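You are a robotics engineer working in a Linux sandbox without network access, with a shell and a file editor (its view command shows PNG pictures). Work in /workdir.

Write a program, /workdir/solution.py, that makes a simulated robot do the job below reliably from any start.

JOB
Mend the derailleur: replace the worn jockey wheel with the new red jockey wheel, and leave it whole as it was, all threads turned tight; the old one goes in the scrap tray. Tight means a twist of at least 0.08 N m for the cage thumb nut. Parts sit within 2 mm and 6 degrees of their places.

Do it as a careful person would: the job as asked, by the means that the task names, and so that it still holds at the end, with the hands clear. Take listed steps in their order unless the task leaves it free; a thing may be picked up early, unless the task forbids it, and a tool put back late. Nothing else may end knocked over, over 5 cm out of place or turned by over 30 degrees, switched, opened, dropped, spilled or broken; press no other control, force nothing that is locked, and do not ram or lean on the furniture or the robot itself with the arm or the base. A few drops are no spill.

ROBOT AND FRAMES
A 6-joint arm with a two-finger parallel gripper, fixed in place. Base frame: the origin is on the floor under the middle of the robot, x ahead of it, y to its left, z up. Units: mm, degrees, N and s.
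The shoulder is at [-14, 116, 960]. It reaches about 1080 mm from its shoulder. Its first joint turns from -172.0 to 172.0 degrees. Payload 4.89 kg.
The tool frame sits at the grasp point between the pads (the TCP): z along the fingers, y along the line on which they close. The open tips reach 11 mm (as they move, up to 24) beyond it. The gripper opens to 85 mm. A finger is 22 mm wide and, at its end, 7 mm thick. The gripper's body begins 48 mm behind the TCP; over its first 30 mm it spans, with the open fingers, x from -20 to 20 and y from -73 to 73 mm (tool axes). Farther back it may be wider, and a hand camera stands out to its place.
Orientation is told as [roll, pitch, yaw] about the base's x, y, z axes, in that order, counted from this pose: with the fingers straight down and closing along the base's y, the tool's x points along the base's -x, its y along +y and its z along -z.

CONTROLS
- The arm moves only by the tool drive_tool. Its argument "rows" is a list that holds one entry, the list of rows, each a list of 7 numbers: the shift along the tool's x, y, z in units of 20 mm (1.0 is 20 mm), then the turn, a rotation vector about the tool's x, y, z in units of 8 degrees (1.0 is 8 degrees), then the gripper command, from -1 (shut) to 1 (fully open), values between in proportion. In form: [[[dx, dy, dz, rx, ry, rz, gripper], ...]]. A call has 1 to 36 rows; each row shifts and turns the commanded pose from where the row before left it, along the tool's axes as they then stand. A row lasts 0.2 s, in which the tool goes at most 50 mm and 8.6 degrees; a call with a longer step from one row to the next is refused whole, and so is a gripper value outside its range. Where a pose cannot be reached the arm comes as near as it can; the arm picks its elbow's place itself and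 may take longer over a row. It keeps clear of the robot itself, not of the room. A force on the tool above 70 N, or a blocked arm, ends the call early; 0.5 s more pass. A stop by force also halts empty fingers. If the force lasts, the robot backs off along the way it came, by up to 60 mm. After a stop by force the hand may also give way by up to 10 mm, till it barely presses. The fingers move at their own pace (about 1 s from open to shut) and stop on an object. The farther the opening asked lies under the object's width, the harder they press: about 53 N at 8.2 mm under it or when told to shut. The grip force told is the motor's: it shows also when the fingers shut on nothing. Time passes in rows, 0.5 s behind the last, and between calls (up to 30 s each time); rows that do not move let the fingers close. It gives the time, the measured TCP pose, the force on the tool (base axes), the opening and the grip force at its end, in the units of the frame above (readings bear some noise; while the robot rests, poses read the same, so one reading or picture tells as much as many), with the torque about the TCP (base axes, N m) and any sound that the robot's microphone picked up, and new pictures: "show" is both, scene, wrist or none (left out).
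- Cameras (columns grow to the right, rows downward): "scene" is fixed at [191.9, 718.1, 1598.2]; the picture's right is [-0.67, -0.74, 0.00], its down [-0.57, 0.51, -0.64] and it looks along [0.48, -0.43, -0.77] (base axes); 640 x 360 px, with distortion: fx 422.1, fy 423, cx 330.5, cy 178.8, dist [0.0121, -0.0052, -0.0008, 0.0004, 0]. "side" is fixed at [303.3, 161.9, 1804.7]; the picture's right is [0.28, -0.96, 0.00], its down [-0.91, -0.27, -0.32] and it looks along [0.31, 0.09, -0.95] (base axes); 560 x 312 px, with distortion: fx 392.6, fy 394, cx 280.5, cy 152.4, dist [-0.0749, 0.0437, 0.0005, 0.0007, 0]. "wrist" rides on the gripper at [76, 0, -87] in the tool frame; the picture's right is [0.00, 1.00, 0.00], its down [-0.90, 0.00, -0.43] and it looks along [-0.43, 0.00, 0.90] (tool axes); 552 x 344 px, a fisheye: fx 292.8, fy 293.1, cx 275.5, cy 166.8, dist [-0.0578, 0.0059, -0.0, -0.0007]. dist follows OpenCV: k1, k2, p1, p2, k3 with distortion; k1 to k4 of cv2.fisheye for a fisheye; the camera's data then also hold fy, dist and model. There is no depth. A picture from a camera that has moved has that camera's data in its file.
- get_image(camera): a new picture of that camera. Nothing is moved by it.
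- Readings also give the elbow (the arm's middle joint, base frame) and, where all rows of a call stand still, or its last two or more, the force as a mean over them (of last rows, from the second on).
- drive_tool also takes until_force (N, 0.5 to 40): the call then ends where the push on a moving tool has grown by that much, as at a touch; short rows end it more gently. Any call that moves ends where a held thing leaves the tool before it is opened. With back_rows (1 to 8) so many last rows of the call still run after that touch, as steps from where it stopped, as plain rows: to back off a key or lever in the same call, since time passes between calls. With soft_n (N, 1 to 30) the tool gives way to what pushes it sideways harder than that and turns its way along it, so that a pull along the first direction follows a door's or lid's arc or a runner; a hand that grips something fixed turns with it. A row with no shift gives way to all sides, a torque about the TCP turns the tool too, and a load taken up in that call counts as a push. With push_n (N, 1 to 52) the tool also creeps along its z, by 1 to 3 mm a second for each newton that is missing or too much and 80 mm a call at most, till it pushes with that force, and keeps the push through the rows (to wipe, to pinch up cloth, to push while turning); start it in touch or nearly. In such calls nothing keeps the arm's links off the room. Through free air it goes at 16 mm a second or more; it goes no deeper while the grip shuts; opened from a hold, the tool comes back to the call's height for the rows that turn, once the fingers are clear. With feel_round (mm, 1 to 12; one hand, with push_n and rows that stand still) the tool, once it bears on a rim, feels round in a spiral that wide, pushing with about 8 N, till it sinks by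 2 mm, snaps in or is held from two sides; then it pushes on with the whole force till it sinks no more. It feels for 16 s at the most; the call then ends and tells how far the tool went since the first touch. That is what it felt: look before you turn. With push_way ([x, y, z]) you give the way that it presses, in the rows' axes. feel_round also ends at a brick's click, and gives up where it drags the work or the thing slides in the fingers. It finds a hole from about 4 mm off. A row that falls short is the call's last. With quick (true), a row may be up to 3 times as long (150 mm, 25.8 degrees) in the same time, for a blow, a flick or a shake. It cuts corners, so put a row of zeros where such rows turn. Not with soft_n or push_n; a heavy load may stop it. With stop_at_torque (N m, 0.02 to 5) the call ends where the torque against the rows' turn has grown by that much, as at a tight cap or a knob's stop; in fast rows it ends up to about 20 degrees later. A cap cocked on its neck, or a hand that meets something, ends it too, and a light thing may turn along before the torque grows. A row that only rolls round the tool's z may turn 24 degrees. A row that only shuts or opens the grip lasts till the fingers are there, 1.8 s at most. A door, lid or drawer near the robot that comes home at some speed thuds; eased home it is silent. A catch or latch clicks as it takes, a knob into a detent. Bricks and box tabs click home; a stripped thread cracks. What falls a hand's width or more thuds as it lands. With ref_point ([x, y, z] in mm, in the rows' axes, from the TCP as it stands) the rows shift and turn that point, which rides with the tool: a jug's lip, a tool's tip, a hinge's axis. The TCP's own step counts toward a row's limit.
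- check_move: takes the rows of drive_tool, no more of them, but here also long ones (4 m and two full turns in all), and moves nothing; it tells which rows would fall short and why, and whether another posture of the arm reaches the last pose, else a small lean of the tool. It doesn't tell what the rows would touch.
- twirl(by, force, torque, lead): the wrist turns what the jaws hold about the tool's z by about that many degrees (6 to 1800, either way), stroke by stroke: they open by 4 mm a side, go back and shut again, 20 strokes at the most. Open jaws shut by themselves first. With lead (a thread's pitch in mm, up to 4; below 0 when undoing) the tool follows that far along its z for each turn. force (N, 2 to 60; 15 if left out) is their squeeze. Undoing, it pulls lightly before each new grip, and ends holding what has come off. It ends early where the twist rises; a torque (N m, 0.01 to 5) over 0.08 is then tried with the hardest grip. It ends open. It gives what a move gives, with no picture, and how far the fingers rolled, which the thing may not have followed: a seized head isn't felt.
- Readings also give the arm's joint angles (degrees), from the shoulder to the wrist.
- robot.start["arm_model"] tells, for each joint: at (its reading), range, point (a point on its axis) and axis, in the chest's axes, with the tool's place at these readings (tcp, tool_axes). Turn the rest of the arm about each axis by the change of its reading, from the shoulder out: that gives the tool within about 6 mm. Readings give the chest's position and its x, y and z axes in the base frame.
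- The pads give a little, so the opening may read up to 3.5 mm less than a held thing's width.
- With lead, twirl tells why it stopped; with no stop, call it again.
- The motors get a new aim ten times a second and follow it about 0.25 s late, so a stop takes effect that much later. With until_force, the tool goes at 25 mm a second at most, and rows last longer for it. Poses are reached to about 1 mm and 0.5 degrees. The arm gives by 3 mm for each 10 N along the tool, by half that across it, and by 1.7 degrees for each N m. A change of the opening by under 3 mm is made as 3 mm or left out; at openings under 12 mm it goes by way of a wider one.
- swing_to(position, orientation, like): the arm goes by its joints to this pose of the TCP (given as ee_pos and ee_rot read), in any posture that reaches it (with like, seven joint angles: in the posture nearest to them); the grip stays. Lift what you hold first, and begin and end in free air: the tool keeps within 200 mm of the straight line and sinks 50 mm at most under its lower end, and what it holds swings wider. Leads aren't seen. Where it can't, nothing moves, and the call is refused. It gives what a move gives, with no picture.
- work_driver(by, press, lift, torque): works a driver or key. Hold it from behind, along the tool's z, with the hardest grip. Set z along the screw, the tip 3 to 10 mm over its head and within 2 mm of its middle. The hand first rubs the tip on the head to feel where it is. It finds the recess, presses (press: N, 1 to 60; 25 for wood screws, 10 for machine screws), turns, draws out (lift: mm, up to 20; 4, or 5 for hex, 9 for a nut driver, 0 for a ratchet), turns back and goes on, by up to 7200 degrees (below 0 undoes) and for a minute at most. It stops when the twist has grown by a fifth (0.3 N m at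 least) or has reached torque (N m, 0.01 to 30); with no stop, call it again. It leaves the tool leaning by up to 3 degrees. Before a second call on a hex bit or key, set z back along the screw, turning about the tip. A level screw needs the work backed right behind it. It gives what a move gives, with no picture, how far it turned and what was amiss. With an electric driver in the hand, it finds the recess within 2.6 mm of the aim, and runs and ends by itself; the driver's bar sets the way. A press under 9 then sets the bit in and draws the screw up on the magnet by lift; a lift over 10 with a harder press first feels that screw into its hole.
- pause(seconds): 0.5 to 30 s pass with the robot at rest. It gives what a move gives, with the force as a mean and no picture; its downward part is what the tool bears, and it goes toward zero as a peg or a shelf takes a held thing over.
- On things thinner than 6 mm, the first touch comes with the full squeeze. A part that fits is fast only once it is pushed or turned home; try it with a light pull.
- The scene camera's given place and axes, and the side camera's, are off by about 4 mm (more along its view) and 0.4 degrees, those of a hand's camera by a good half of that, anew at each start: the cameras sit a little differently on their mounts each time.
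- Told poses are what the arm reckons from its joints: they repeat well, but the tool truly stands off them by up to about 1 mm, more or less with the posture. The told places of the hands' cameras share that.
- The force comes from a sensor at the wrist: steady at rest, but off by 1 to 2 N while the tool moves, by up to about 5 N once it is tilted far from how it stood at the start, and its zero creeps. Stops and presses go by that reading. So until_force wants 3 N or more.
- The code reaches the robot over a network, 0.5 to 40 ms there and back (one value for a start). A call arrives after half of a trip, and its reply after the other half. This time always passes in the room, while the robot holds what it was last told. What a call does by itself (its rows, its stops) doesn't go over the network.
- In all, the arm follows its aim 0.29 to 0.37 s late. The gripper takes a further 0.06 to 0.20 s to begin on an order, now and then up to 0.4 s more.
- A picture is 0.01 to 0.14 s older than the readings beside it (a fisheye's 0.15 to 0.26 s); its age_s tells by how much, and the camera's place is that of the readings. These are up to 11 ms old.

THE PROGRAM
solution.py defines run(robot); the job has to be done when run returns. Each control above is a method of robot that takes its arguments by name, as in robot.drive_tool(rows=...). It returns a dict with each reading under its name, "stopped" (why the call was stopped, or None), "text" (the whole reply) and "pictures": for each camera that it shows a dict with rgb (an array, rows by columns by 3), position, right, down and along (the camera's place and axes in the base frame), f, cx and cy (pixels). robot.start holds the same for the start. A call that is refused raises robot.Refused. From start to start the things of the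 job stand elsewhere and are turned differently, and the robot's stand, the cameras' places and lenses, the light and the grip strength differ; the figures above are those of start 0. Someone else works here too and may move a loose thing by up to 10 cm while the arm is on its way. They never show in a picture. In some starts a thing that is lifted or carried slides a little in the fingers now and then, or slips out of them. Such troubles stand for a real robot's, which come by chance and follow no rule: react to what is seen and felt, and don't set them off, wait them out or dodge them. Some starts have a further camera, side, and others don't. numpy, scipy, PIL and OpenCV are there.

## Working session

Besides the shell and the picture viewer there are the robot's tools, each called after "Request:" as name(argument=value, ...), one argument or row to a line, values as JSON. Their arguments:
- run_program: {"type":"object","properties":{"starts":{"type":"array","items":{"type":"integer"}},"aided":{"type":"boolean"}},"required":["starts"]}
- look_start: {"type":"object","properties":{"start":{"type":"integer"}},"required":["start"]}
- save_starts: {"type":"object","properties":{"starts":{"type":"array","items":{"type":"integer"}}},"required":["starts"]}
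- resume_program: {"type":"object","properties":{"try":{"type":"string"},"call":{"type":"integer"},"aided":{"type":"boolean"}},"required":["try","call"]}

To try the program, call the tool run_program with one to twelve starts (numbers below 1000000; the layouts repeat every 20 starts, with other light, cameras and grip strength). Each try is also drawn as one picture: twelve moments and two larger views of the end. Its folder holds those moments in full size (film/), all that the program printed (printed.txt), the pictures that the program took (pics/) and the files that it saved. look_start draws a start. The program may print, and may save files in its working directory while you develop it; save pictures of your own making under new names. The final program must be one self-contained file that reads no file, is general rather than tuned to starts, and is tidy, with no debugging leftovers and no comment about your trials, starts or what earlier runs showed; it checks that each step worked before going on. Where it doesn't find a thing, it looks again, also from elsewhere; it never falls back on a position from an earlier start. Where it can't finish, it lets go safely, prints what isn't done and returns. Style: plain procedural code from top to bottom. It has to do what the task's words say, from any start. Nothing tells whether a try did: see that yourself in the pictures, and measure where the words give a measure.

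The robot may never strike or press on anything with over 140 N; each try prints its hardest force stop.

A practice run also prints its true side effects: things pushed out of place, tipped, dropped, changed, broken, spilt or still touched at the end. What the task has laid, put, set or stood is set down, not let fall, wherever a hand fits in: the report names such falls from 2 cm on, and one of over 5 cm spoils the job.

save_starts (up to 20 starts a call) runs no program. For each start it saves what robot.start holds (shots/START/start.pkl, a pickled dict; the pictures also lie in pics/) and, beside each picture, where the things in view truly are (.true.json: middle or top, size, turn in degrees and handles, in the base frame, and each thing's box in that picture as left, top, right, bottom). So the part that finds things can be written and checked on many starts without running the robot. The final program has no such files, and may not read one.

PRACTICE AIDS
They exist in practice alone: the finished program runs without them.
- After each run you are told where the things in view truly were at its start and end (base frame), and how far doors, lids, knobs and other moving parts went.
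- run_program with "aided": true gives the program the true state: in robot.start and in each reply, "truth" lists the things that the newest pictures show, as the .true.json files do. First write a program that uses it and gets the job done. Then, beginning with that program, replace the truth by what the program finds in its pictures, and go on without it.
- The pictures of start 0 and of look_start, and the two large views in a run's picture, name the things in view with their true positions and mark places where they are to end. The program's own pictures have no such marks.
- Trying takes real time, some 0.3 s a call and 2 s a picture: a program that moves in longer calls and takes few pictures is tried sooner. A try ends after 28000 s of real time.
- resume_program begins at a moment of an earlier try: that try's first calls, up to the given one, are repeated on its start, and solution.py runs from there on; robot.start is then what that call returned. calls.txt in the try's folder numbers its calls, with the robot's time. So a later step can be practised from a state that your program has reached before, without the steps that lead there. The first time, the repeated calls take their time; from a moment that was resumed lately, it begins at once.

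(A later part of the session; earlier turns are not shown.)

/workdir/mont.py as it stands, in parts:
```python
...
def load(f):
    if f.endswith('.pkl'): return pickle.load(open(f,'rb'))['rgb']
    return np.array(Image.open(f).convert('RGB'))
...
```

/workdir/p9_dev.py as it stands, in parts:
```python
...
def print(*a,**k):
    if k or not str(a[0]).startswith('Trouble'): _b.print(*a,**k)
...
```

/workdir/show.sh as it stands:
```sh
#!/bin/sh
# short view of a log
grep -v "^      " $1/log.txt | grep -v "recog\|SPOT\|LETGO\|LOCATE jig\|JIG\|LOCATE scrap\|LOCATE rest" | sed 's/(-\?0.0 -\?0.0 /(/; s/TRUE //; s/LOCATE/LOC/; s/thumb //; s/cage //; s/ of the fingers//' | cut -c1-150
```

```bash
cd /workdir && ls runs | tail -20 && ./show.sh runs/015_start16 | awk '/STEP scrap/{f=1} f' | head -120
```

```text
009_start2
009_start3
009_start4
009_start5
009_start6
010_start7
011_start7
011_start8
012_start11
012_start12
012_start13
012_start14
012_start16
012_start17
012_start18
012_start9
013_start9
014_start9
015_start13
015_start16
STEP scrap_worn_wheel call 253 t 786.1
  LOC worn wheel (680.1 313.1 811.0)(-16.0) (680 312 810) y-90.0 t0
  LOC worn wheel (679.9 313.2 810.9)(-16.2) (680 312 810) y-90.0 t0
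  TAKE (679.9 313.2 828.6)(0.1) open 57 cost 0.0 lack 0.0
DROP row 1 of 8 from (680 313 869) to (715 80 869)
TROUBLE the worn wheel has slipped out
STEP scrap_worn_wheel call 275 t 816.5
  LOC worn wheel (693.7 216.5 756.9)(-8.4) (693 217 756) y114.0 t180
  LOC worn wheel (693.7 216.5 755.8)(-8.8) (693 217 756) y114.0 t180
  TAKE (693.7 216.5 773.5)(56.7) open 56 cost 0.0 lack 0.0
DROP row 5 of 8 from (694 217 870) to (715 80 869)
TROUBLE the worn wheel has slipped out
STEP scrap_worn_wheel call 297 t 848.5
  LOC worn wheel (625.2 52.4 756.6)(-53.8) (626 53 756) y36.0 t0
  LOC worn wheel (625.3 52.4 756.3)(-53.9) (626 53 756) y36.0 t0
  TAKE (625.3 52.4 774.0)(11.5) open 56 cost 0.0 lack 0.0
  LOWER left 0.3
  LOC worn wheel (685.3 124.1 760.7)(-64.7) (686 124 760) y25.0 t0
STEP fit_new_wheel call 342 t 905.8
  LOC new wheel (674.8 550.2 769.0)(16.2) (675 549 768) y-90.0 t0
  TAKE (674.8 550.2 786.7)(-0.1) open 57 cost 0.0 lack 0.0
DROP row 2 of 8 from (675 550 870) to (680 313 869)
TROUBLE the new wheel has slipped out
STEP fit_new_wheel call 360 t 933.1
  LOC new wheel (676.6 463.3 761.1)(-19.1 6.0 14.7) (677 463 761) y-90.0 t20
  TAKE (676.9 469.4 777.7)(-8.1 18.3 63.5) open 57 cost 0.0 lack 0.0
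TROUBLE the fingers did not close on the new wheel
STEP fit_new_wheel call 380 t 962.2
  LOC new wheel (675.0 463.7 761.2)(-19.0 4.9 12.3) (675 463 761) y-93.0 t19
  TAKE (675.1 469.6 777.9)(-7.9 -18.0 -67.5) open 57 cost 0.0 lack 0.0
TROUBLE the new wheel has slipped out
STEP fit_new_wheel call 399 t 992.5
  LOC new wheel (673.6 483.1 755.9)(13.7) (674 482 756) y-93.0 t0
  TAKE (673.6 483.1 773.6)(46.4) open 57 cost 0.0 lack 0.0
DROP row 1 of 8 from (674 483 869) to (679 313 869)
TROUBLE the new wheel has slipped out
STEP fit_new_wheel call 417 t 1020.6
  LOC new wheel (673.3 448.0 768.4)(-42.2 -3.5 -4.1) (673 448 769) y-118.0 t42
  TAKE (673.3 459.9 781.5)(-16.7 -39.4 -64.8) open 57 cost 0.0 lack 0.0
TROUBLE the arm did not get to its aim
STEP fit_new_wheel call 430 t 1034.0
  LOC new wheel (673.0 448.0 769.1)(-42.3 -3.4 -4.0) (673 448 769) y-118.0 t42
  TAKE (673.1 460.0 782.1)(-11.8 41.1 72.0) open 57 cost 0.0 lack 0.0
TROUBLE the arm did not get to its aim
STEP fit_new_wheel call 439 t 1044.2
  LOC new wheel (673.1 447.9 769.2)(-42.2 -3.3 -3.9) (673 448 769) y-118.0 t42
  TAKE (672.7 460.6 784.3)(-30.5 49.3 43.0) open 57 cost 10.2 lack 0.0
TROUBLE the arm did not get to its aim
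STEP fit_new_wheel call 448 t 1053.5
  LOC new wheel (673.3 448.1 768.8)(-42.2 -3.4 -4.0) (673 448 769) y-118.0 t42
  TAKE (673.1 462.1 782.8)(-14.3 -25.0 -69.5) open 57 cost 10.2 lack 0.0
  LOWER left 0.1
  LOC new wheel (574.6 443.2 756.4)(64.9) (575 443 756) y-41.0 t0
  TAKE (574.6 443.2 774.1)(-0.5) open 57 cost 0.0 lack 0.0
  HELD new wheel (0.3 -0.5 -18.4)(-0.0 -0.1 65.7) world (680.4 311.8 850.4)(0.0 0.2 49.8) (681 311 850) y-57.0 t0
  LOWER left 0.2
  LOC new wheel (680.2 312.8 810.2)(49.0) (680 312 810) y-57.0 t0
STEP fit_plate call 494 t 1132.9
  LOC plate (584.4 550.0 765.5)(89.6) (584 550 765) y-90.0 t0
  TAKE (584.1 513.0 787.0)(89.6) open 40 cost 7.2 lack 0.0
DROP row 7 of 12 from (595 350 939) to (577 478 869)
TROUBLE the plate has slipped out
STEP fit_plate call 514 t 1165.7
  LOC plate (581.4 420.4 753.9)(-80.7) (581 420 753) y99.0 t180
  TAKE (581.4 420.4 775.4)(-80.7) open 28 cost 0.0 lack 0.0
DROP row 2 of 22 from (581 420 870) to (680 350 869)
TROUBLE the plate has slipped out
STEP fit_plate call 532 t 1195.8
  LOC plate (593.0 411.2 753.8)(-69.5) (593 411 753) y111.0 t180
  TAKE (593.0 411.2 775.3)(-69.5) open 28 cost 0.0 lack 0.0
  HELD plate (0.0 0.2 -22.1)(-0.1 -0.1 -0.3) world (680.2 349.6 846.8)(0.1 -0.1 89.5) (680 350 846) y-90.0 t179
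  LOWER left 2.9
  FEEL 816.28 diff -0.70
TROUBLE the fingers felt nothing where a part should be
STEP fit_plate call 571 t 1259.5
  LOC plate (680.4 350.3 813.5)(1.0 5.8 89.9) (680 350 813) y-90.0 t174
  TAKE (680.8 352.5 834.8)(1.0 5.8 89.9) open 28 cost 0.0 lack 0.0
  HELD plate (-0.1 -0.1 -21.8)(0.0 -0.1 -0.1) world (679.6 349.3 848.2)(0.0 -0.1 89.7) (680 350 848) y-90.0 t179
  LOWER left 0.6
  FEEL 816.48 diff -0.50
TROUBLE the fingers felt nothing where a part should be
STEP fit_plate call 610 t 1320.3
  LOC plate (680.2 350.2 813.2)(1.2 5.8 89.7) (680 350 813) y-90.0 t174
  TAKE (680.7 352.3 834.5)(1.2 5.8 89.7) open 28 cost 0.0 lack 0.0
  HELD plate (0.1 -0.1 -22.7)(0.0 -0.2 -0.2) world (679.3 349.8 847.3)(0.2 -0.2 89.5) (679 350 847) y-90.0 t178
  LOWER left 2.4
  FEEL 816.58 diff -0.40
TROUBLE the fingers felt nothing where a part should be
STEP fit_plate call 650 t 1384.3
  LOC plate (680.3 350.4 813.1)(1.1 5.9 90.1) (680 350 813) y-90.0 t174
  TAKE (680.7 352.6 834.5)(1.1 5.9 90.1) open 28 cost 0.0 lack 0.0
  HELD plate (-0.3 -0.0 -21.2)(-0.1 0.0 -0.2) world (679.5 349.4 848.4)(-0.1 -0.2 89.9) (680 349 848) y-90.0 t179
  LOWER left 0.6
  FEEL 816.48 diff -0.50
TROUBLE the fingers felt nothing where a part should be
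STEP fit_plate call 689 t 1445.0
  LOC plate (680.3 350.0 813.9)(3.1 5.8 89.6) (680 350 813) y-90.0 t174
  TAKE (681.5 352.2 835.2)(3.1 5.8 89.6) open 28 cost 0.0 lack 0.0
  HELD plate (-0.6 0.1 -21.5)(-0.2 0.1 0.0) world (680.8 349.3 847.6)(0.0 -0.1 89.9) (681 350 847) y-90.0 t177
  LOWER left 3.1
  FEEL 816.58 diff -0.40
TROUBLE the fingers felt nothing where a part should be
STEP fit_plate call 728 t 1505.3
  LOC plate (680.6 349.9 813.1)(1.3 5.7 89.9) (680 350 813) y-90.0 t174
  TAKE (681.1 352.0 834.5)(1.3 5.7 89.9) open 28 cost 0.0 lack 0.0
  HELD plate (0.2 -0.2 -22.0)(-0.1 -0.2 -0.1) world (680.0 349.4 847.2)(-0.1 0.0 89.8) (680 350 847) y-90.0 t178
  LOWER left 2.1
  FEEL 816.48 diff -0.50
TROUBLE the fingers felt nothing where a part should be
STEP fit_plate call 767 t 1565.6
  LOC plate (679.9 350.2 813.0)(2.0 5.7 89.9) (680 350 813) y-90.0 t174
  TAKE (680.7 352.3 834.4)(2.0 5.7 89.9) open 28 cost 0.0 lack 0.0
  HELD plate (-0.6 -0.1 -21.9)(0.1 0.1 -0.2) world (680.3 350.3 847.6)(-0.3 -0.2 89.3) (680 350 847) y-91.0 t177
  LOWER left 2.3
  FEEL 816.28 diff -0.70
TROUBLE the fingers felt nothing where a part should be
STEP fit_plate call 806 t 1625.5
  LOC plate (680.7 350.2 813.1)(0.3 5.9 89.9) (681 350 813) y-90.0 t174
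  TAKE (680.8 352.4 834.5)(0.3 5.9 89.9) open 28 cost 0.0 lack 0.0
  HELD plate (-0.3 0.0 -22.8)(0.1 0.1 -0.3) world (679.9 349.3 847.8)(0.3 0.1 89.6) (680 349 847) y-90.0 t179
```

```bash
cd /workdir && cat > t19.py <<'E'
import pickle,glob,sys
run=sys.argv[1]; last=None
for f in sorted(glob.glob(f'runs/{run}/snap_*.pkl')):
    p=pickle.load(open(f,'rb'))
    for t in p['truth'] or []:
        if sys.argv[2] in t['name'] and 'centre' in t:
            c=[round(v) for v in t['centre']]+[t['tilt']]
            if c!=last: print(f[-8:-5],t['name'],c); last=c
E
python3 t19.py 015_start16 black; python3 -c "
import pickle
p=pickle.load(open('runs/015_start16/snap_010_.pkl','rb'))
print([t['name'] for t in p['truth']])"; grep -n "pic" runs/015_start16/log.txt | sed -n 60,110p | tr '\n' ' ' | tr -s ' '
```

```text
001 black jockey wheel [680, 387, 810, 0]
017 black jockey wheel [680, 386, 810, 0]
026 black jockey wheel [680, 387, 810, 0]
031 black jockey wheel [680, 386, 810, 0]
060 black jockey wheel [683, 385, 828, 50]
101 black jockey wheel [683, 385, 828, 51]
142 black jockey wheel [683, 385, 828, 52]
146 black jockey wheel [728, 358, 777, 47]
157 black jockey wheel [728, 358, 777, 46]
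161 black jockey wheel [728, 358, 776, 46]
167 black jockey wheel [728, 358, 776, 45]
187 black jockey wheel [729, 358, 776, 44]
211 black jockey wheel [729, 358, 776, 43]
['black jockey wheel', 'red jockey wheel', 'cage plate', 'cage thumb nut', 'cage thumb nut', 'worn jockey wheel', 'scrap', 'derailleur in its jig', 'derailleur board', 'scrap tray', 'derailleur leaflet', 'carton leaflet']
494: #230 pic 60 505: #238 pic 61 507: #240 pic 62 529: #255 pic 63 531: #257 pic 64 536: #259 pic 65 538: #261 pic 66 543: #263 pic 67 545: #265 pic 68 565: #277 pic 69 567: #279 pic 70 572: #281 pic 71 574: #283 pic 72 579: #285 pic 73 581: #287 pic 74 601: #299 pic 75 603: #301 pic 76 608: #303 pic 77 610: #305 pic 78 619: #307 pic 79 621: #309 pic 80 623: #311 pic 81 625: #313 pic 82 630: #315 pic 83 632: #317 pic 84 645: #326 pic 85 647: #328 pic 86 660: #336 pic 87 662: #338 pic 88 667: #340 pic 89 669: #342 pic 90 675: #344 pic 91 677: #346 pic 92 683: #348 pic 93 685: #350 pic 94 705: #362 pic 95 707: #364 pic 96 713: #366 pic 97 715: #368 pic 98 724: #370 pic 99 726: #372 pic 100 747: #382 pic 101 749: #384 pic 102 755: #386 pic 103 757: #388 pic 104 782: #401 pic 105 784: #403 pic 106 790: #405 pic 107 792: #407 pic 108 812: #419 pic 109 814: #421 pic 110 
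```

```bash
cd /workdir && awk '/STEP take_off_plate/{f=1} /STEP scrap/{f=0} f' runs/015_start16/log.txt | grep -v "refine\|recog" | cut -c1-170
```

```text
STEP take_off_plate call 167 t 630.4
      #168 drive  t 632.4 (709.9 303.7 868.0) (0.0 0.0 0.1) F (-0.9 -0.6 -0.6) Tz 0.0 gap 85.0 0.1 
      #169 pic 47
      #170 drive  t 634.0 (710.3 394.4 868.7) (-0.1 -0.1 0.1) F (0.1 -1.4 -0.9) Tz 0.01 gap 85.0 0.0 
      #171 pic 48
  LOCATE cage plate (679.8 350.0 816.1)(0.0 -0.0 89.9) TRUE (680 350 815) y-90.0 t0
  TAKE (679.8 350.0 837.6)(0.0 -0.0 89.9) open 28 cost 0.0 lack 0.0
      #172 drive  t 638.5 (679.4 349.6 868.8) (0.0 -0.1 89.9) F (0.5 -0.4 -0.2) Tz -0.01 gap 28.9 0.1 
      #173 drive  t 639.2 (679.5 349.5 868.8) (0.0 -0.1 89.8) F (0.5 -0.4 -0.2) Tz -0.01 gap 28.9 0.2 
      #174 drive {'until_force': 5} t 640.9 (679.9 349.5 847.1) (-0.1 -0.1 89.8) F (0.2 -0.7 -0.2) Tz 0.01 gap 28.9 0.0 
      #175 drive {'until_force': 3} t 643.5 (679.6 349.6 838.3) (0.0 -0.1 89.8) F (-0.2 -0.8 -0.2) Tz 0.02 gap 28.9 0.1 
      #176 drive  t 645.4 (679.6 349.7 838.4) (0.0 -0.1 89.8) F (-0.4 -0.7 1.0) Tz 0.02 gap 16.0 39.8 
      #177 drive {'until_force': 12} t 647.4 (679.2 349.7 863.9) (0.0 -0.1 89.8) F (-0.2 -1.1 -1.6) Tz -0.01 gap 16.0 39.7 
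      #178 drive  t 648.4 (680.4 350.0 869.0) (0.0 -0.1 89.8) F (0.1 -0.5 -1.2) Tz 0.0 gap 16.0 40.0 
DROP row 2 of 8 from (680 350 869) to (584 550 869)
      #179 drive  t 650.0 (620.3 474.6 869.3) (0.0 0.0 89.8) F (-0.4 -1.0 -0.9) Tz -0.01 gap 33.9 0 
   LETGO (620.3 474.9 847.0)(0.0 0.1 89.9)
      #180 drive  t 651.0 (620.3 474.8 869.3) (0.0 -0.1 89.8) F (-0.1 -1.2 -1.0) Tz -0.02 gap 28.1 0.0 
      #181 pause {'seconds': 2} t 653.5 (620.3 474.7 869.3) (0.0 -0.1 89.8) F (-0.1 -1.2 -1.0) Tz -0.02 gap 28.1 0.1 
TROUBLE the cage plate has slipped out of the fingers
STEP take_off_plate call 181 t 653.5
      #182 drive  t 656.7 (650.2 430.2 869.2) (0.1 -0.1 -0.2) F (-0.1 -0.7 -1.4) Tz 0.01 gap 85.0 0.0 
      #183 pic 49
      #184 drive  t 658.2 (649.8 520.0 869.0) (0.1 -0.1 -0.1) F (-0.2 -1.2 -1.1) Tz -0.01 gap 85.0 0.0 
      #185 pic 50
      #186 drive  t 661.4 (671.9 360.6 869.3) (0.0 0.3 -0.1) F (-0.4 -0.3 -1.0) Tz -0.02 gap 85.0 0.1 
      #187 pic 51
      #188 drive  t 663.0 (671.1 451.8 868.7) (-0.1 0.3 -0.1) F (-0.2 -1.4 -1.1) Tz -0.01 gap 85.0 0.1 
      #189 pic 52
  LOCATE cage plate (641.4 406.7 766.8)(0.0 -0.0 80.5) TRUE (641 407 767) y-100.0 t180
  TAKE (647.5 443.1 788.3)(0.0 -0.0 80.5) open 40 cost 7.2 lack 0.0
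      #190 drive  t 667.5 (648.0 443.5 869.0) (0.0 0.2 80.8) F (-0.2 -0.9 -1.1) Tz 0.0 gap 40.2 0.1 
      #191 drive  t 668.2 (648.0 443.5 868.9) (0.0 0.2 80.7) F (-0.1 -0.9 -1.1) Tz -0.01 gap 40.2 0.1 
      #192 drive {'until_force': 5} t 671.9 (647.9 443.4 798.3) (0.0 0.2 80.7) F (-0.4 -0.3 -0.8) Tz 0.01 gap 40.2 0.0 
      #193 drive {'until_force': 3} t 674.5 (647.7 443.2 789.4) (0.0 0.2 80.7) F (-0.2 -0.9 -0.4) Tz 0.01 gap 40.2 0.0 
      #194 drive  t 676.2 (647.7 443.2 789.9) (0.0 0.1 80.7) F (-0.5 -1.3 1.1) Tz 0.01 gap 25.7 23.0 
      #195 drive {'until_force': 12} t 678.2 (647.1 443.1 815.4) (0.0 0.2 80.7) F (-0.3 -0.3 -1.7) Tz 0.0 gap 25.7 23.5 
      #196 drive  t 679.6 (647.7 443.1 869.8) (0.0 0.1 80.7) F (-0.6 -1.1 -1.3) Tz 0.0 gap 25.7 23.2 
      #197 drive  t 682.6 (595.4 349.5 939.2) (0.0 0.0 0.2) F (0.0 -1.2 -1.0) Tz -0.01 gap 25.7 22.9 
      #198 pic 53
  SPOT (572.9 444.0 752.0)
DROP row -1 of 12 from (595 350 939) to (573 481 869)
      #199 drive  t 684.3 (591.7 371.3 927.1) (0.0 0.1 15.3) F (-0.4 -1.4 -0.8) Tz 0.01 gap 46.0 0 heard: thud
   LETGO (555.9 361.5 904.0)(0.0 -0.0 15.1)
      #200 drive  t 685.3 (591.7 371.3 927.1) (0.0 0.1 15.3) F (-0.4 -1.3 -0.8) Tz 0.01 gap 40.2 0.0 
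      #201 pause {'seconds': 2} t 687.8 (591.7 371.3 927.1) (0.0 0.1 15.3) F (-0.4 -1.2 -0.8) Tz 0.01 gap 40.2 0.1 
TROUBLE the cage plate has slipped out of the fingers
STEP take_off_plate call 201 t 687.8
      #202 drive  t 689.2 (586.1 317.1 869.9) (0.2 -0.3 -0.1) F (-0.7 -0.7 -0.8) Tz 0.01 gap 84.6 0.1 
      #203 pic 54
      #204 drive  t 690.6 (585.0 406.3 867.7) (-0.2 0.3 0.0) F (-0.1 -1.3 -1.4) Tz 0.0 gap 84.6 0.1 
      #205 pic 55
      #206 drive  t 694.0 (652.0 334.1 869.4) (-0.1 0.3 -0.1) F (-0.6 -0.6 -0.8) Tz 0.0 gap 84.6 0.0 
      #207 pic 56
      #208 drive  t 695.6 (651.7 425.4 868.7) (0.0 -0.2 0.0) F (-0.8 -1.5 -1.2) Tz -0.01 gap 84.6 0.0 
      #209 pic 57
  LOCATE cage plate (621.4 380.1 767.3)(-12.0 -13.3 32.0) TRUE (621 380 766) y-148.0 t16
  TAKE (614.9 381.3 787.8)(-12.0 -13.3 32.0) open 28 cost 0.0 lack 0.0
      #210 drive  t 699.3 (586.1 386.8 880.6) (-12.2 -13.5 32.0) F (0.5 -1.3 -0.8) Tz 0.03 gap 28.5 0.0 
      #211 drive  t 700.1 (586.2 386.8 880.5) (-12.2 -13.4 31.9) F (0.5 -1.2 -0.8) Tz 0.02 gap 28.5 0.0 
      #212 drive {'until_force': 5} t 704.3 (612.6 381.6 798.3) (-12.2 -13.4 31.9) F (-0.3 -1.5 -0.4) Tz 0.06 gap 28.5 0.2 
      #213 drive {'until_force': 3} t 706.9 (615.2 381.4 789.2) (-12.2 -13.4 31.9) F (0.2 -1.6 -0.3) Tz 0.08 gap 28.5 0.1 
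      #214 drive  t 708.3 (614.8 381.9 790.8) (-12.1 -13.4 31.9) F (-1.6 -1.0 1.8) Tz 0.07 gap 9.0 0.1 
      #215 drive  t 709.9 (614.8 381.8 790.9) (-12.1 -13.4 31.9) F (-0.3 -1.4 -0.5) Tz 0.06 gap 28.1 0.1 
TROUBLE the fingers did not close on the cage plate
      #216 drive {'until_force': 12} t 711.9 (607.0 382.8 813.8) (-12.1 -13.4 31.9) F (-0.2 -1.0 -0.8) Tz 0.03 gap 28.1 0.0 
      #217 drive  t 713.5 (585.6 386.5 881.7) (-12.1 -13.4 31.9) F (0.1 -1.6 -1.6) Tz 0.07 gap 28.1 0.0 
STEP take_off_plate call 217 t 713.5
      #218 drive  t 715.3 (651.8 335.7 868.7) (0.2 0.2 -0.2) F (-0.5 -0.7 -0.9) Tz 0.0 gap 85.0 0.0 
      #219 pic 58
      #220 drive  t 716.8 (650.6 425.4 868.0) (0.1 0.1 -0.1) F (-0.2 -1.5 -1.2) Tz 0.0 gap 85.0 0.0 
      #221 pic 59
  LOCATE cage plate (622.5 377.2 767.0)(-2.5 -14.5 31.5) TRUE (623 377 767) y-148.0 t16
  TAKE (616.7 374.9 789.7)(-2.4 0.5 30.8) open 28 cost 10.2 lack 0.0
      #222 drive  t 720.3 (616.6 374.6 870.4) (-2.7 0.3 31.2) F (-0.1 -0.5 -1.0) Tz 0.01 gap 28.5 0.1 
      #223 drive  t 721.1 (616.7 374.6 870.5) (-2.7 0.3 31.1) F (-0.2 -0.7 -1.1) Tz 0.0 gap 28.5 0.0 
      #224 drive {'until_force': 5} t 724.7 (616.3 374.5 799.8) (-2.7 0.4 31.1) F (0.2 -0.9 -0.5) Tz 0.0 gap 28.5 0.1 
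      #225 drive {'until_force': 3} t 727.3 (616.2 374.5 790.6) (-2.7 0.4 31.1) F (-0.6 -1.0 -0.9) Tz 0.02 gap 28.5 0.1 
      #226 drive  t 729.2 (616.2 374.5 790.7) (-2.7 0.4 31.1) F (-0.6 -0.9 -0.8) Tz 0.01 gap 16.0 33.4 
      #227 drive {'until_force': 12} t 731.3 (617.2 373.9 817.0) (-2.7 0.4 31.1) F (-0.2 -1.1 -1.7) Tz 0.01 gap 16.0 33.2 
      #228 drive  t 732.7 (617.0 373.7 871.9) (-2.7 0.4 31.1) F (-0.4 -0.6 -1.7) Tz 0.01 gap 16.0 33.9 
      #229 drive  t 734.3 (595.5 349.9 938.7) (0.1 0.4 -0.2) F (-0.4 -1.3 -1.7) Tz 0.0 gap 16.0 33.1 
      #230 pic 60
  SPOT (574.9 442.0 752.0)
      #231 drive  t 737.5 (574.1 467.9 878.0) (-0.5 14.8 90.2) F (0.1 -0.6 -1.4) Tz -0.01 gap 16.0 33.1 
      #232 drive {'until_force': 5} t 741.5 (574.3 447.0 797.0) (-0.4 14.8 90.1) F (0.1 -0.1 -1.0) Tz 0.01 gap 16.0 33.8 
      #233 drive {'until_force': 3} t 746.4 (574.9 442.2 779.7) (-0.5 14.8 90.1) F (0.1 -0.2 -0.7) Tz -0.01 gap 16.0 33.0 stopped in row 22: the force on the tool changed
  LOWER left 1.6
   LETGO (575.1 442.9 755.0)(-0.3 -0.1 89.9)
      #234 drive  t 747.4 (574.9 442.2 779.8) (-0.5 14.8 90.1) F (0.1 -0.2 -0.9) Tz -0.01 gap 28.5 0.2 
      #235 drive {'until_force': 12} t 749.4 (574.6 448.8 804.7) (-0.5 14.8 90.1) F (-0.3 -0.5 -1.6) Tz -0.01 gap 28.9 0.0 
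      #236 drive  t 751.0 (573.7 468.0 877.8) (-0.5 14.8 90.1) F (0.1 -0.9 -1.7) Tz -0.03 gap 28.5 0.0 
      #237 drive  t 754.2 (605.8 398.1 869.3) (0.0 0.4 0.3) F (-0.2 -0.8 -1.3) Tz 0.0 gap 85.0 0.1 
      #238 pic 61
      #239 drive  t 755.6 (605.3 487.6 868.5) (0.0 0.0 -0.1) F (0.0 -1.1 -1.0) Tz 0.02 gap 85.0 0.0 
      #240 pic 62
  LOCATE cage plate (575.1 443.0 753.1)(0.0 -0.0 89.6) TRUE (575 443 753) y-90.0 t0
  TAKE (575.1 443.0 774.6)(0.0 -0.0 89.6) open 28 cost 0.0 lack 0.0
      #241 drive  t 760.1 (575.4 443.8 868.7) (-0.1 -0.3 89.7) F (-0.1 -0.9 -0.6) Tz 0.0 gap 28.9 0.1 
      #242 drive  t 760.9 (575.4 443.8 868.6) (-0.1 -0.3 89.7) F (-0.1 -0.6 -0.6) Tz 0.0 gap 28.9 0.0 
      #243 drive {'until_force': 5} t 764.9 (575.6 443.2 783.9) (-0.1 -0.3 89.7) F (0.1 -1.2 -0.6) Tz 0.0 gap 28.9 0.0 
      #244 drive {'until_force': 3} t 767.5 (575.9 443.4 775.8) (-0.1 -0.2 89.7) F (0.1 -1.2 1.4) Tz -0.02 gap 28.9 0.4 
      #245 drive  t 769.5 (575.4 443.2 776.4) (0.0 -0.2 89.7) F (-1.1 -1.6 3.4) Tz -0.05 gap 16.0 32.2 
      #246 drive {'until_force': 12} t 771.5 (575.5 443.2 800.6) (0.0 -0.2 89.7) F (-0.4 -1.1 -1.9) Tz 0.01 gap 16.0 32.1 
      #247 drive  t 773.0 (575.6 443.3 869.8) (0.0 -0.2 89.7) F (0.2 -1.2 -1.6) Tz 0.01 gap 16.0 32.2 
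      #248 drive  t 774.7 (584.6 550.2 868.7) (0.0 -0.2 89.7) F (0.3 -1.2 -0.8) Tz 0.0 gap 16.0 31.6 
      #249 drive {'until_force': 5} t 778.0 (584.4 550.8 800.6) (0.0 -0.2 89.7) F (-0.1 -1.4 -0.6) Tz 0.01 gap 16.0 31.7 
      #250 drive {'until_force': 3} t 781.5 (584.3 550.8 788.1) (0.0 -0.2 89.7) F (0.0 -1.2 0.0) Tz 0.02 gap 16.0 31.6 stopped in row 15: the force on the tool changed by
  LOWER left -2.2
   LETGO (584.3 550.6 764.8)(0.0 -0.0 89.6)
      #251 drive  t 782.7 (584.3 550.8 788.1) (0.0 -0.2 89.7) F (-0.1 -1.3 -0.4) Tz 0.02 gap 28.1 0.1 
      #252 drive {'until_force': 12} t 784.7 (584.2 550.6 814.5) (0.0 -0.2 89.7) F (-0.3 -1.8 -1.2) Tz -0.02 gap 28.1 0.0 
      #253 drive  t 786.1 (584.8 550.9 869.2) (0.0 -0.2 89.7) F (-0.1 -1.0 -0.6) Tz 0.0 gap 28.1 0.0 
```

```bash
cd /workdir && awk '/STEP fit_new_wheel call 417/{f=1} /STEP fit_new_wheel call 448/{f=0} f' runs/015_start16/log.txt | grep -v "refine\|recog\|pic" | cut -c1-330
```

```text
STEP fit_new_wheel call 417 t 1020.6
      #418 drive  t 1022.2 (710.0 303.8 869.0) (0.1 0.2 0.0) F (-0.5 -1.0 -1.4) Tz 0.0 gap 85.0 0.1 
      #420 drive  t 1023.9 (709.5 396.2 868.9) (-0.3 -0.4 0.1) F (-0.4 -1.9 -1.8) Tz 0.0 gap 85.0 0.1 
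  LOCATE jig (679.7 349.9 758.5)(0.0 -0.0 -0.1) TRUE (680 350 790) y-90.0 t0
  JIG (679.9 349.8 824.0)(0.0 0.0 -0.1)
      #422 drive  t 1025.3 (706.7 354.0 869.2) (0.2 -0.3 0.0) F (0.2 -1.5 -1.7) Tz -0.01 gap 85.0 0.0 
      #424 drive  t 1026.7 (707.0 443.8 868.8) (-0.1 0.2 0.1) F (0.1 -1.7 -1.3) Tz -0.01 gap 85.0 0.1 
      #426 drive  t 1028.8 (703.8 403.2 868.5) (0.0 0.2 0.1) F (-0.4 -1.7 -1.4) Tz 0.01 gap 85.0 0.2 
      #428 drive  t 1030.5 (703.3 493.6 868.4) (-0.1 -0.2 0.1) F (0.1 -1.6 -1.1) Tz 0.0 gap 85.0 0.0 
  LOCATE new wheel (673.3 448.0 768.4)(-42.2 -3.5 -4.1) TRUE (673 448 769) y-118.0 t42
  TAKE (673.3 459.9 781.5)(-16.7 -39.4 -64.8) open 57 cost 0.0 lack 0.0
      #430 drive  t 1034.0 (679.3 546.2 888.6) (-17.1 -29.5 -48.6) F (0.4 -0.5 -1.4) Tz -0.06 gap 57.3 0.0 out of reach, approached as far as the arm can: row 9 (row 9: joint 3 at its end (1 is at the shoulder); short by 4.0 mm and 4.0 degrees)
TROUBLE the arm did not get to its aim
STEP fit_new_wheel call 430 t 1034.0
      #431 drive  t 1036.7 (708.9 304.2 869.4) (0.1 0.2 -0.4) F (-0.3 -0.9 -1.6) Tz 0.0 gap 85.0 0.2 
      #433 drive  t 1038.3 (708.5 394.3 869.0) (0.0 0.2 -0.4) F (0.0 -1.4 -1.0) Tz -0.01 gap 85.0 0.0 
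  LOCATE jig (679.8 349.5 758.8)(0.0 -0.0 -0.2) TRUE (680 350 790) y-90.0 t0
  JIG (679.9 349.8 824.0)(0.0 0.0 -0.1)
      #435 drive  t 1039.5 (702.7 402.9 869.3) (0.0 0.2 -0.4) F (0.1 -1.6 -1.7) Tz -0.01 gap 85.0 0.1 
      #437 drive  t 1041.2 (702.6 492.4 868.6) (0.0 0.2 0.1) F (0.1 -2.3 -1.7) Tz -0.02 gap 85.0 0.1 
  LOCATE new wheel (673.0 448.0 769.1)(-42.3 -3.4 -4.0) TRUE (673 448 769) y-118.0 t42
  TAKE (673.1 460.0 782.1)(-11.8 41.1 72.0) open 57 cost 0.0 lack 0.0
      #439 drive  t 1044.2 (685.2 528.8 882.3) (-13.0 19.6 37.8) F (-0.1 -0.8 -1.7) Tz -0.03 gap 57.3 0.1 out of reach, approached as far as the arm can: row 7 (row 7: joint 3 at its end (1 is at the shoulder); short by 7.0 mm and 7.0 degrees)
TROUBLE the arm did not get to its aim
STEP fit_new_wheel call 439 t 1044.2
      #440 drive  t 1046.7 (710.7 304.6 868.5) (0.0 0.4 0.1) F (-0.4 -1.1 -1.6) Tz -0.02 gap 85.0 0.0 
      #442 drive  t 1048.3 (710.4 394.9 868.2) (0.0 -0.1 0.1) F (-0.1 -1.7 -1.4) Tz 0.0 gap 85.0 0.1 
  LOCATE jig (679.7 349.7 758.5)(0.0 -0.0 -0.1) TRUE (680 350 790) y-90.0 t0
  JIG (679.9 349.8 824.0)(0.0 0.0 -0.1)
      #444 drive  t 1049.5 (703.2 402.8 868.2) (0.0 -0.1 0.1) F (0.5 -1.7 -1.8) Tz 0.0 gap 85.0 0.1 
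      #446 drive  t 1051.1 (703.1 493.5 868.4) (0.0 -0.1 0.1) F (0.0 -2.4 -1.4) Tz 0.0 gap 85.0 0.0 
  LOCATE new wheel (673.1 447.9 769.2)(-42.2 -3.3 -3.9) TRUE (673 448 769) y-118.0 t42
  TAKE (672.7 460.6 784.3)(-30.5 49.3 43.0) open 57 cost 10.2 lack 0.0
      #448 drive  t 1053.5 (701.6 535.9 879.1) (-12.3 12.4 15.9) F (-0.4 -0.8 -1.7) Tz -0.01 gap 57.3 0.0 out of reach, approached as far as the arm can: row 4 (row 4: joint 3 at its end (1 is at the shoulder); short by 13.0 mm and 7.0 degrees)
TROUBLE the arm did not get to its aim
```

```bash
cd /workdir && cat > t20.py <<'E'
import pickle
s=pickle.load(open('shots/16/start.pkl','rb'))
print(s['arm_model']); print(s['text'][:1500])
E
python3 t20.py; grep -h "LOCATE rest" runs/01[345]*/log.txt; grep -h -A1 "LOCATE cage plate (5.. *.*76[45]" runs/01[345]*/log.txt | head
```

```text
{'at': [-10.43, 10.45, 0.0, 91.29, 101.8, 89.99, -10.49], 'range': [[-170.0, 170.0], [-95.0, 112.0], [0.0, 0.0], [2.0, 164.0], [-66.0, 273.0], [-170.0, 170.0], [-175.0, 175.0]], 'point': [[60.0, 0.0, 0.0], [85.0, 135.7, 0.0], [85.0, 135.7, 0.0], [137.1, -7.1, 417.9], [514.5, -76.5, 338.2], [537.5, 48.4, 338.2], [636.0, 30.3, 238.2]], 'axis': [[0.0, 0.0, 1.0], [0.181, 0.9835, 0.0], [0.0, 0.0, 0.0], [0.181, 0.9835, 0.0], [-0.181, -0.9835, 0.0], [-0.9835, 0.181, -0.0009], [0.0009, 0.0001, -1.0]], 'slides': [False, False, False, False, False, False, False], 'tcp': [636.1, 30.3, 96.2], 'tool_axes': [[-1.0, -0.001, -0.0009], [-0.001, 1.0, 0.0001], [0.0009, 0.0001, -1.0]]}
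clock: 0.0
ee_pos: [636.1, 30.3, 1056.2]
ee_rot: [0.0, -0.1, 0.1]
wrist_force: [-0.1, 0.2, 0.0]
ft_torque: [-0.02, 0.0, -0.01]
finger_gap: 85.0
grasp_force: 0.1
joint angles: [-10.4, 10.5, 0.0, 91.3, 101.8, 90.0, -10.5]
elbow: [137.0, -7.1, 1378.1]
chest position: [0.1, 0.1, 960.0]
chest axes: [[1.0, 0.0, 0.0], [0.0, 1.0, 0.0], [0.0, 0.0, 1.0]]
  LOCATE rest (535.3 549.8 759.9)(0.0 -0.0 89.9) 
  LOCATE rest (535.3 549.1 761.5)(-0.0 -0.0 89.6) 
  LOCATE rest (535.2 549.6 760.3)(0.0 -0.0 90.0) 
  LOCATE rest (535.6 549.5 759.2)(-0.0 -0.0 89.8) 
  LOCATE rest (584.3 550.1 759.8)(-0.0 -0.0 89.8) 
  LOCATE cage plate (545.8 534.5 766.0)(0.0 -0.0 87.0) TRUE (545 535 765) y-93.0 t0
  TAKE (543.9 497.5 787.5)(0.0 -0.0 87.0) open 40 cost 7.2 lack 0.0
--
  LOCATE cage plate (584.4 550.0 765.5)(0.0 -0.0 89.6) TRUE (584 550 765) y-90.0 t0
  TAKE (584.1 513.0 787.0)(0.0 -0.0 89.6) open 40 cost 7.2 lack 0.0
```

```bash
cd /workdir && cat > t20.py <<'E'
import pickle,json,glob,numpy as np
for n in range(20):
    s=pickle.load(open(f'shots/{n}/start.pkl','rb'))
    t=json.load(open(glob.glob(f'shots/{n}/pics/*scene*.true.json')[0]))
    t=t if isinstance(t,list) else t.get('things',t)
    c=[x for x in t if 'red' in x['name']]
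    j=[x for x in t if 'jig' in x['name']]
    m=s['arm_model']; P=np.array(m['point']); cp=np.array(s['chest position']); ax=np.array(s['chest axes'])
    j1=cp+P[0]@ax
    if not j: print(n,'none'); continue
    C=np.array(j[0].get('centre',j[0].get('middle')))
    v=C[:2]+[25,245]
    print(n,C.round(),'j1',j1.round(),'chestx',ax[0].round(2),'view radius',np.linalg.norm(v-j1[:2]).round(),'tray',np.linalg.norm(C[:2]+[5,-225]-j1[:2]).round(), 'L',np.linalg.norm(P[3]-P[1]).round(),np.linalg.norm(P[4]-P[3]).round(),list(s['pictures']))
E
python3 t20.py
```

```text
0 none
1 none
2 [630. 350. 790.] j1 [ 60.   0. 960.] chestx [1. 0. 0.] view radius 841.0 tray 588.0 L 445.0 392.0 ['scene', 'wrist', 'side']
3 none
4 none
5 [630. 350. 790.] j1 [ 60.  -0. 960.] chestx [1. 0. 0.] view radius 842.0 tray 588.0 L 445.0 392.0 ['scene', 'wrist', 'side']
6 [630. 350. 790.] j1 [ 60.   0. 960.] chestx [1. 0. 0.] view radius 841.0 tray 588.0 L 445.0 392.0 ['scene', 'wrist', 'side']
7 [630. 350. 790.] j1 [ 60.   0. 960.] chestx [1. 0. 0.] view radius 841.0 tray 588.0 L 445.0 392.0 ['scene', 'wrist', 'side']
8 [630. 350. 790.] j1 [ 60.   0. 960.] chestx [1. 0. 0.] view radius 841.0 tray 588.0 L 445.0 392.0 ['scene', 'wrist', 'side']
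9 [630. 350. 790.] j1 [ 60.  -0. 960.] chestx [1. 0. 0.] view radius 842.0 tray 589.0 L 445.0 392.0 ['scene', 'wrist', 'side']
10 none
11 none
12 [630. 350. 790.] j1 [ 60.  -0. 960.] chestx [1. 0. 0.] view radius 842.0 tray 589.0 L 445.0 392.0 ['scene', 'wrist', 'side']
13 none
14 [680. 300. 790.] j1 [ 60.  -0. 960.] chestx [1. 0. 0.] view radius 844.0 tray 629.0 L 445.0 392.0 ['scene', 'wrist', 'side']
15 none
16 [680. 350. 790.] j1 [ 60.   0. 960.] chestx [1. 0. 0.] view radius 877.0 tray 637.0 L 445.0 392.0 ['scene', 'wrist', 'side']
17 [630. 300. 790.] j1 [ 60.   0. 960.] chestx [1. 0. 0.] view radius 807.0 tray 580.0 L 445.0 392.0 ['scene', 'wrist', 'side']
18 none
19 [580. 300. 790.] j1 [ 60.   0. 960.] chestx [1. 0. 0.] view radius 771.0 tray 530.0 L 445.0 392.0 ['scene', 'wrist', 'side']
```

```bash
cd /workdir && cat > t20.py <<'E'
import pickle,json,glob,numpy as np
for n in range(20):
    s=pickle.load(open(f'shots/{n}/start.pkl','rb'))
    j=[]
    for f in glob.glob(f'shots/{n}/pics/*.true.json'):
        t=json.load(open(f)); t=t if isinstance(t,list) else t.get('things',t)
        j+=[x for x in t if 'board' in x['name'] or 'red j' in x['name']]
    print(n,{x['name'][:5]:x.get('centre') for x in j},list(s['pictures']),s['ee_pos'])
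E
python3 t20.py
```

```text
0 {'red j': [625.0, 550.0, 768.0], 'derai': [615.0, 350.0, 754.0]} ['scene', 'wrist', 'side'] [302.1, 314.5, 1066.0]
1 {'red j': [575.0, 500.0, 768.0]} ['scene', 'wrist', 'side'] [594.9, -152.2, 1061.9]
2 {'red j': [625.0, 550.0, 768.0], 'derai': [615.0, 350.0, 754.0]} ['scene', 'wrist', 'side'] [542.6, 139.4, 1078.5]
3 {'red j': [675.0, 500.0, 768.0]} ['scene', 'wrist', 'side'] [440.7, -117.2, 1101.1]
4 {'red j': [625.0, 550.0, 768.0]} ['scene', 'wrist', 'side'] [542.2, -141.8, 1117.3]
5 {'red j': [625.0, 550.0, 768.0], 'derai': [615.0, 350.0, 754.0]} ['scene', 'wrist', 'side'] [333.7, 360.3, 1017.7]
6 {'red j': [625.0, 550.0, 768.0], 'derai': [615.0, 350.0, 754.0]} ['scene', 'wrist', 'side'] [584.2, 73.4, 1014.9]
7 {'red j': [625.0, 550.0, 768.0], 'derai': [615.0, 350.0, 754.0]} ['scene', 'wrist', 'side'] [396.0, 282.6, 1043.6]
8 {'red j': [625.0, 550.0, 768.0], 'derai': [615.0, 350.0, 754.0]} ['scene', 'wrist', 'side'] [463.4, 413.6, 1025.0]
9 {'red j': [625.0, 550.0, 768.0], 'derai': [615.0, 350.0, 754.0]} ['scene', 'wrist', 'side'] [632.1, 2.6, 1028.5]
10 {'red j': [675.0, 550.0, 768.0]} ['scene', 'wrist', 'side'] [277.2, 340.1, 1093.1]
11 {'red j': [625.0, 500.0, 768.0]} ['scene', 'wrist', 'side'] [237.2, 387.9, 1047.4]
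12 {'red j': [625.0, 550.0, 768.0], 'derai': [615.0, 350.0, 754.0]} ['scene', 'wrist', 'side'] [435.2, 378.5, 1038.3]
13 {'red j': [625.0, 550.0, 768.0]} ['scene', 'wrist', 'side'] [211.3, 385.7, 1087.1]
14 {'red j': [675.0, 500.0, 768.0], 'derai': [665.0, 300.0, 754.0]} ['scene', 'wrist', 'side'] [488.6, 210.4, 1058.7]
15 {'red j': [725.0, 500.0, 768.0]} ['scene', 'wrist', 'side'] [391.7, 253.1, 1066.8]
16 {'red j': [675.0, 550.0, 768.0], 'derai': [665.0, 350.0, 754.0]} ['scene', 'wrist', 'side'] [636.1, 30.3, 1056.2]
17 {'red j': [625.0, 500.0, 768.0], 'derai': [615.0, 300.0, 754.0]} ['scene', 'wrist', 'side'] [394.1, 487.8, 1046.4]
18 {'red j': [625.0, 550.0, 768.0]} ['scene', 'wrist', 'side'] [216.1, 413.5, 1045.5]
19 {'red j': [575.0, 500.0, 768.0], 'derai': [565.0, 300.0, 754.0]} ['scene', 'wrist', 'side'] [557.4, 59.9, 1009.8]
```

```bash
cd /workdir && ./show.sh runs/015_start13 | head -70; grep -m3 "STUDS" runs/015_start13/log.txt
```

```text
STEP measure_derailleur call 0 t 0.0
  STUDS (630.8 349.5 824.8)(-0.2) mount (-3.94 1.02 2.35 -0.27 0.04 0.18) (630 350 815) y-90.0 t0
  FEEL 830.78 diff -1.03
  STUDS (630.8 349.5 823.8)(-0.2) mount (-3.95 0.58 3.29 -0.27 0.05 0.19) (630 350 815) y-90.0 t0
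STEP park_nut call 28 t 43.0
  LOC nut (630.6 312.5 823.9)(0.0) (630 313 824) y-90.0 t0
DROP row 17 of 22 from (630 313 869) to (516 313 869)
TROUBLE the nut has slipped out
STEP park_nut call 54 t 260.4
  LOC nut (537.9 312.7 758.3)(0.0) (537 314 759) y-94.0 t0
  LOC nut (537.6 313.1 758.7)(0.0) (537 314 759) y-94.0 t0
  TAKE (537.6 313.1 779.2)(0.0) open 30 cost 0.0 lack 0.0
DROP row -1 of 2 from (537 313 870) to (506 281 869)
TROUBLE the nut has slipped out
STEP park_nut call 78 t 294.1
  LOC nut (542.2 339.1 758.3)(0.0) (541 340 759) y80.0 t180
  LOC nut (541.2 338.6 760.5)(0.0) (541 340 759) y80.0 t180
  TAKE (541.2 338.6 779.5)(0.0) open 30 cost 0.0 lack 0.0
  LOWER left 1.4
STEP park_nut call 109 t 346.7
  LOC nut (630.8 386.5 823.4)(0.0) (630 387 824) y-90.0 t0
DROP row 1 of 22 from (632 386 869) to (516 387 869)
TROUBLE the nut has slipped out
STEP park_nut call 135 t 562.5
  LOC nut (524.8 285.7 759.4)(-0.0) (524 286 759) y-131.0 t180
  LOC nut (524.8 285.8 758.9)(-0.0) (524 286 759) y-131.0 t180
  TAKE (524.8 285.8 777.9)(-45.0) open 30 cost 0.0 lack 0.0
DROP row 5 of 6 from (525 286 870) to (516 387 869)
TROUBLE the nut has slipped out
STEP park_nut call 167 t 611.0
  LOC nut (518.0 382.2 759.2)(0.0) (517 382 759) y-80.0 t180
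  LOC nut (517.9 382.0 758.9)(0.0) (517 382 759) y-80.0 t180
  TAKE (517.9 382.0 777.9)(0.0) open 30 cost 0.0 lack 0.0
  LOWER left 0.2
STEP take_off_plate call 194 t 654.6
  LOC plate (630.9 349.7 815.3)(90.1) (630 350 815) y-90.0 t0
  TAKE (630.9 349.7 836.8)(90.1) open 28 cost 0.0 lack 0.0
DROP row 1 of 8 from (631 350 869) to (536 550 869)
TROUBLE the plate has slipped out
STEP take_off_plate call 208 t 677.7
  LOC plate (571.9 386.0 761.0)(-15.5 -1.8 91.0) (570 387 763) y-90.0 t132
  TAKE (565.5 422.2 782.8)(-15.5 -1.8 91.0) open 40 cost 7.2 lack 0.0
TROUBLE the fingers did not close on the plate
STEP take_off_plate call 240 t 725.6
  LOC plate (571.4 386.2 761.9)(-18.9 -0.2 90.1) (570 386 763) y-90.0 t132
  TAKE (563.8 385.8 784.2)(-19.5 14.0 85.1) open 28 cost 10.2 lack 0.0
TROUBLE the fingers did not close on the plate
STEP take_off_plate call 268 t 768.6
  LOC plate (571.1 386.0 762.5)(-11.3 -0.6 90.3) (570 387 763) y-90.0 t130
  TAKE (566.5 386.0 785.6)(-11.7 -15.3 93.3) open 28 cost 10.2 lack 0.7
TROUBLE the fingers did not close on the plate
STEP take_off_plate call 297 t 812.0
  LOC plate (572.2 386.0 761.2)(-15.1 -1.4 90.9) (570 387 763) y-90.0 t130
  TAKE (567.2 348.5 781.1)(-15.1 -1.4 90.9) open 40 cost 7.2 lack 0.0
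TROUBLE the fingers did not close on the plate
STEP take_off_plate call 325 t 854.7
  LOC plate (572.1 386.3 761.1)(-18.5 -0.5 90.4) (570 387 763) y-90.0 t131
  TAKE (564.7 385.7 783.4)(-19.1 13.7 85.6) open 28 cost 10.2 lack 0.6
TROUBLE the fingers did not close on the plate
STEP take_off_plate call 354 t 899.4
  LOC plate (572.6 386.2 761.0)(-14.3 -0.5 90.2) (571 387 763) y-90.0 t129
  TAKE (566.9 349.4 783.4)(-14.8 -15.0 94.0) open 40 cost 17.4 lack 0.0
TROUBLE the fingers did not close on the plate
STEP take_off_plate call 383 t 943.5
  LOC plate (572.3 385.9 761.5)(-14.5 0.8 89.1) (571 387 763) y-90.0 t129
  TAKE (566.3 349.3 782.9)(-14.5 0.8 89.1) open 40 cost 7.2 lack 0.0
TROUBLE the fingers did not close on the plate
STEP take_off_plate call 411 t 986.4
  LOC plate (572.1 386.3 761.6)(-12.2 -2.3 91.6) (571 387 763) y-90.0 t129
  TAKE (566.1 421.8 786.0)(-12.5 12.4 88.4) open 40 cost 17.4 lack 0.0
  STUDS (630.8 349.5 824.8)(0.0 0.0 -0.2) mount (-3.94 1.02 2.35 -0.27 0.04 0.18) TRUE (630 350 815) y-90.0 t0
  STUDS (630.8 349.5 823.8)(0.0 0.0 -0.2) mount (-3.95 0.58 3.29 -0.27 0.05 0.19) TRUE (630 350 815) y-90.0 t0
```

```bash
cd /workdir && awk '/STEP take_off_plate call 208/{f=1} /STEP take_off_plate call 240/{f=0} f' runs/015_start13/log.txt | grep -v "drive" | cut -c1-130 | head -80
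```

```text
STEP take_off_plate call 208 t 677.7
      #210 pic 58
      #212 pic 59
      refine plate (567.7 386.1 763.9)(0.0 -0.0 90.3) sup 0.51
      refine plate (567.4 386.3 766.2)(11.2 3.4 89.1) sup 0.50
      refine plate (567.3 386.2 766.6)(13.7 3.9 88.9) sup 0.50
      refine plate (567.4 386.3 765.1)(-5.8 1.3 89.9) sup 0.49
      refine plate (567.3 386.2 766.5)(11.6 4.1 88.9) sup 0.51
      refine plate (567.8 386.0 762.8)(9.3 -9.9 91.3) sup 0.47
    recog plate (567.7 386.1 763.9)(0.0 -0.0 90.3) sup 0.51 col 0.61
      #214 pic 60
      #216 pic 61
      refine plate (568.6 386.2 761.7)(0.0 -0.0 90.0) sup 0.53
      refine plate (568.8 386.1 762.0)(10.3 -1.0 90.4) sup 0.57
      refine plate (569.0 386.1 761.8)(13.3 -0.9 90.4) sup 0.57
      refine plate (568.6 386.2 761.9)(2.2 -0.5 90.2) sup 0.54
      refine plate (569.8 386.1 757.9)(6.7 6.1 88.5) sup 0.51
      refine plate (570.0 386.5 757.6)(7.1 -8.3 92.4) sup 0.50
    recog plate (568.6 386.2 761.7)(0.0 -0.0 90.0) sup 0.53 col 0.72
      #218 pic 62
      #220 pic 63
      #222 pic 64
      #224 pic 65
      refine plate (568.6 386.3 761.9)(0.0 0.0 89.9) sup 0.53
      refine plate (568.7 386.2 762.1)(5.4 0.0 90.0) sup 0.55
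      refine plate (568.9 386.3 762.2)(10.7 -0.2 90.1) sup 0.53
      refine plate (568.7 386.3 762.3)(-16.0 0.4 89.6) sup 0.48
      refine plate (569.1 386.4 760.3)(3.1 3.9 89.1) sup 0.50
      refine plate (569.1 386.5 760.3)(2.3 -6.0 91.3) sup 0.49
    recog plate (568.6 386.3 761.9)(0.0 0.0 89.9) sup 0.53 col 0.68
      #226 pic 66
      #228 pic 67
      #230 pic 68
      #232 pic 69
      refine plate (570.7 385.9 761.8)(-0.0 0.0 89.8) sup 0.60
      refine plate (571.5 386.0 761.5)(-16.6 -0.3 90.0) sup 0.80
      refine plate (571.5 386.0 761.5)(-14.9 -0.5 90.1) sup 0.81
      refine plate (571.6 386.0 761.5)(-18.1 -0.4 90.2) sup 0.82
      refine plate (571.6 386.0 761.3)(-16.2 0.7 89.4) sup 0.80
      refine plate (571.9 386.0 761.0)(-15.5 -1.8 91.0) sup 0.82
    recog plate (571.9 386.0 761.0)(-15.5 -1.8 91.0) sup 0.82 col 1.00
  LOCATE cage plate (571.9 386.0 761.0)(-15.5 -1.8 91.0) TRUE (570 387 763) y-90.0 t132
  TAKE (565.5 422.2 782.8)(-15.5 -1.8 91.0) open 40 cost 7.2 lack 0.0
TROUBLE the fingers did not close on the cage plate
```

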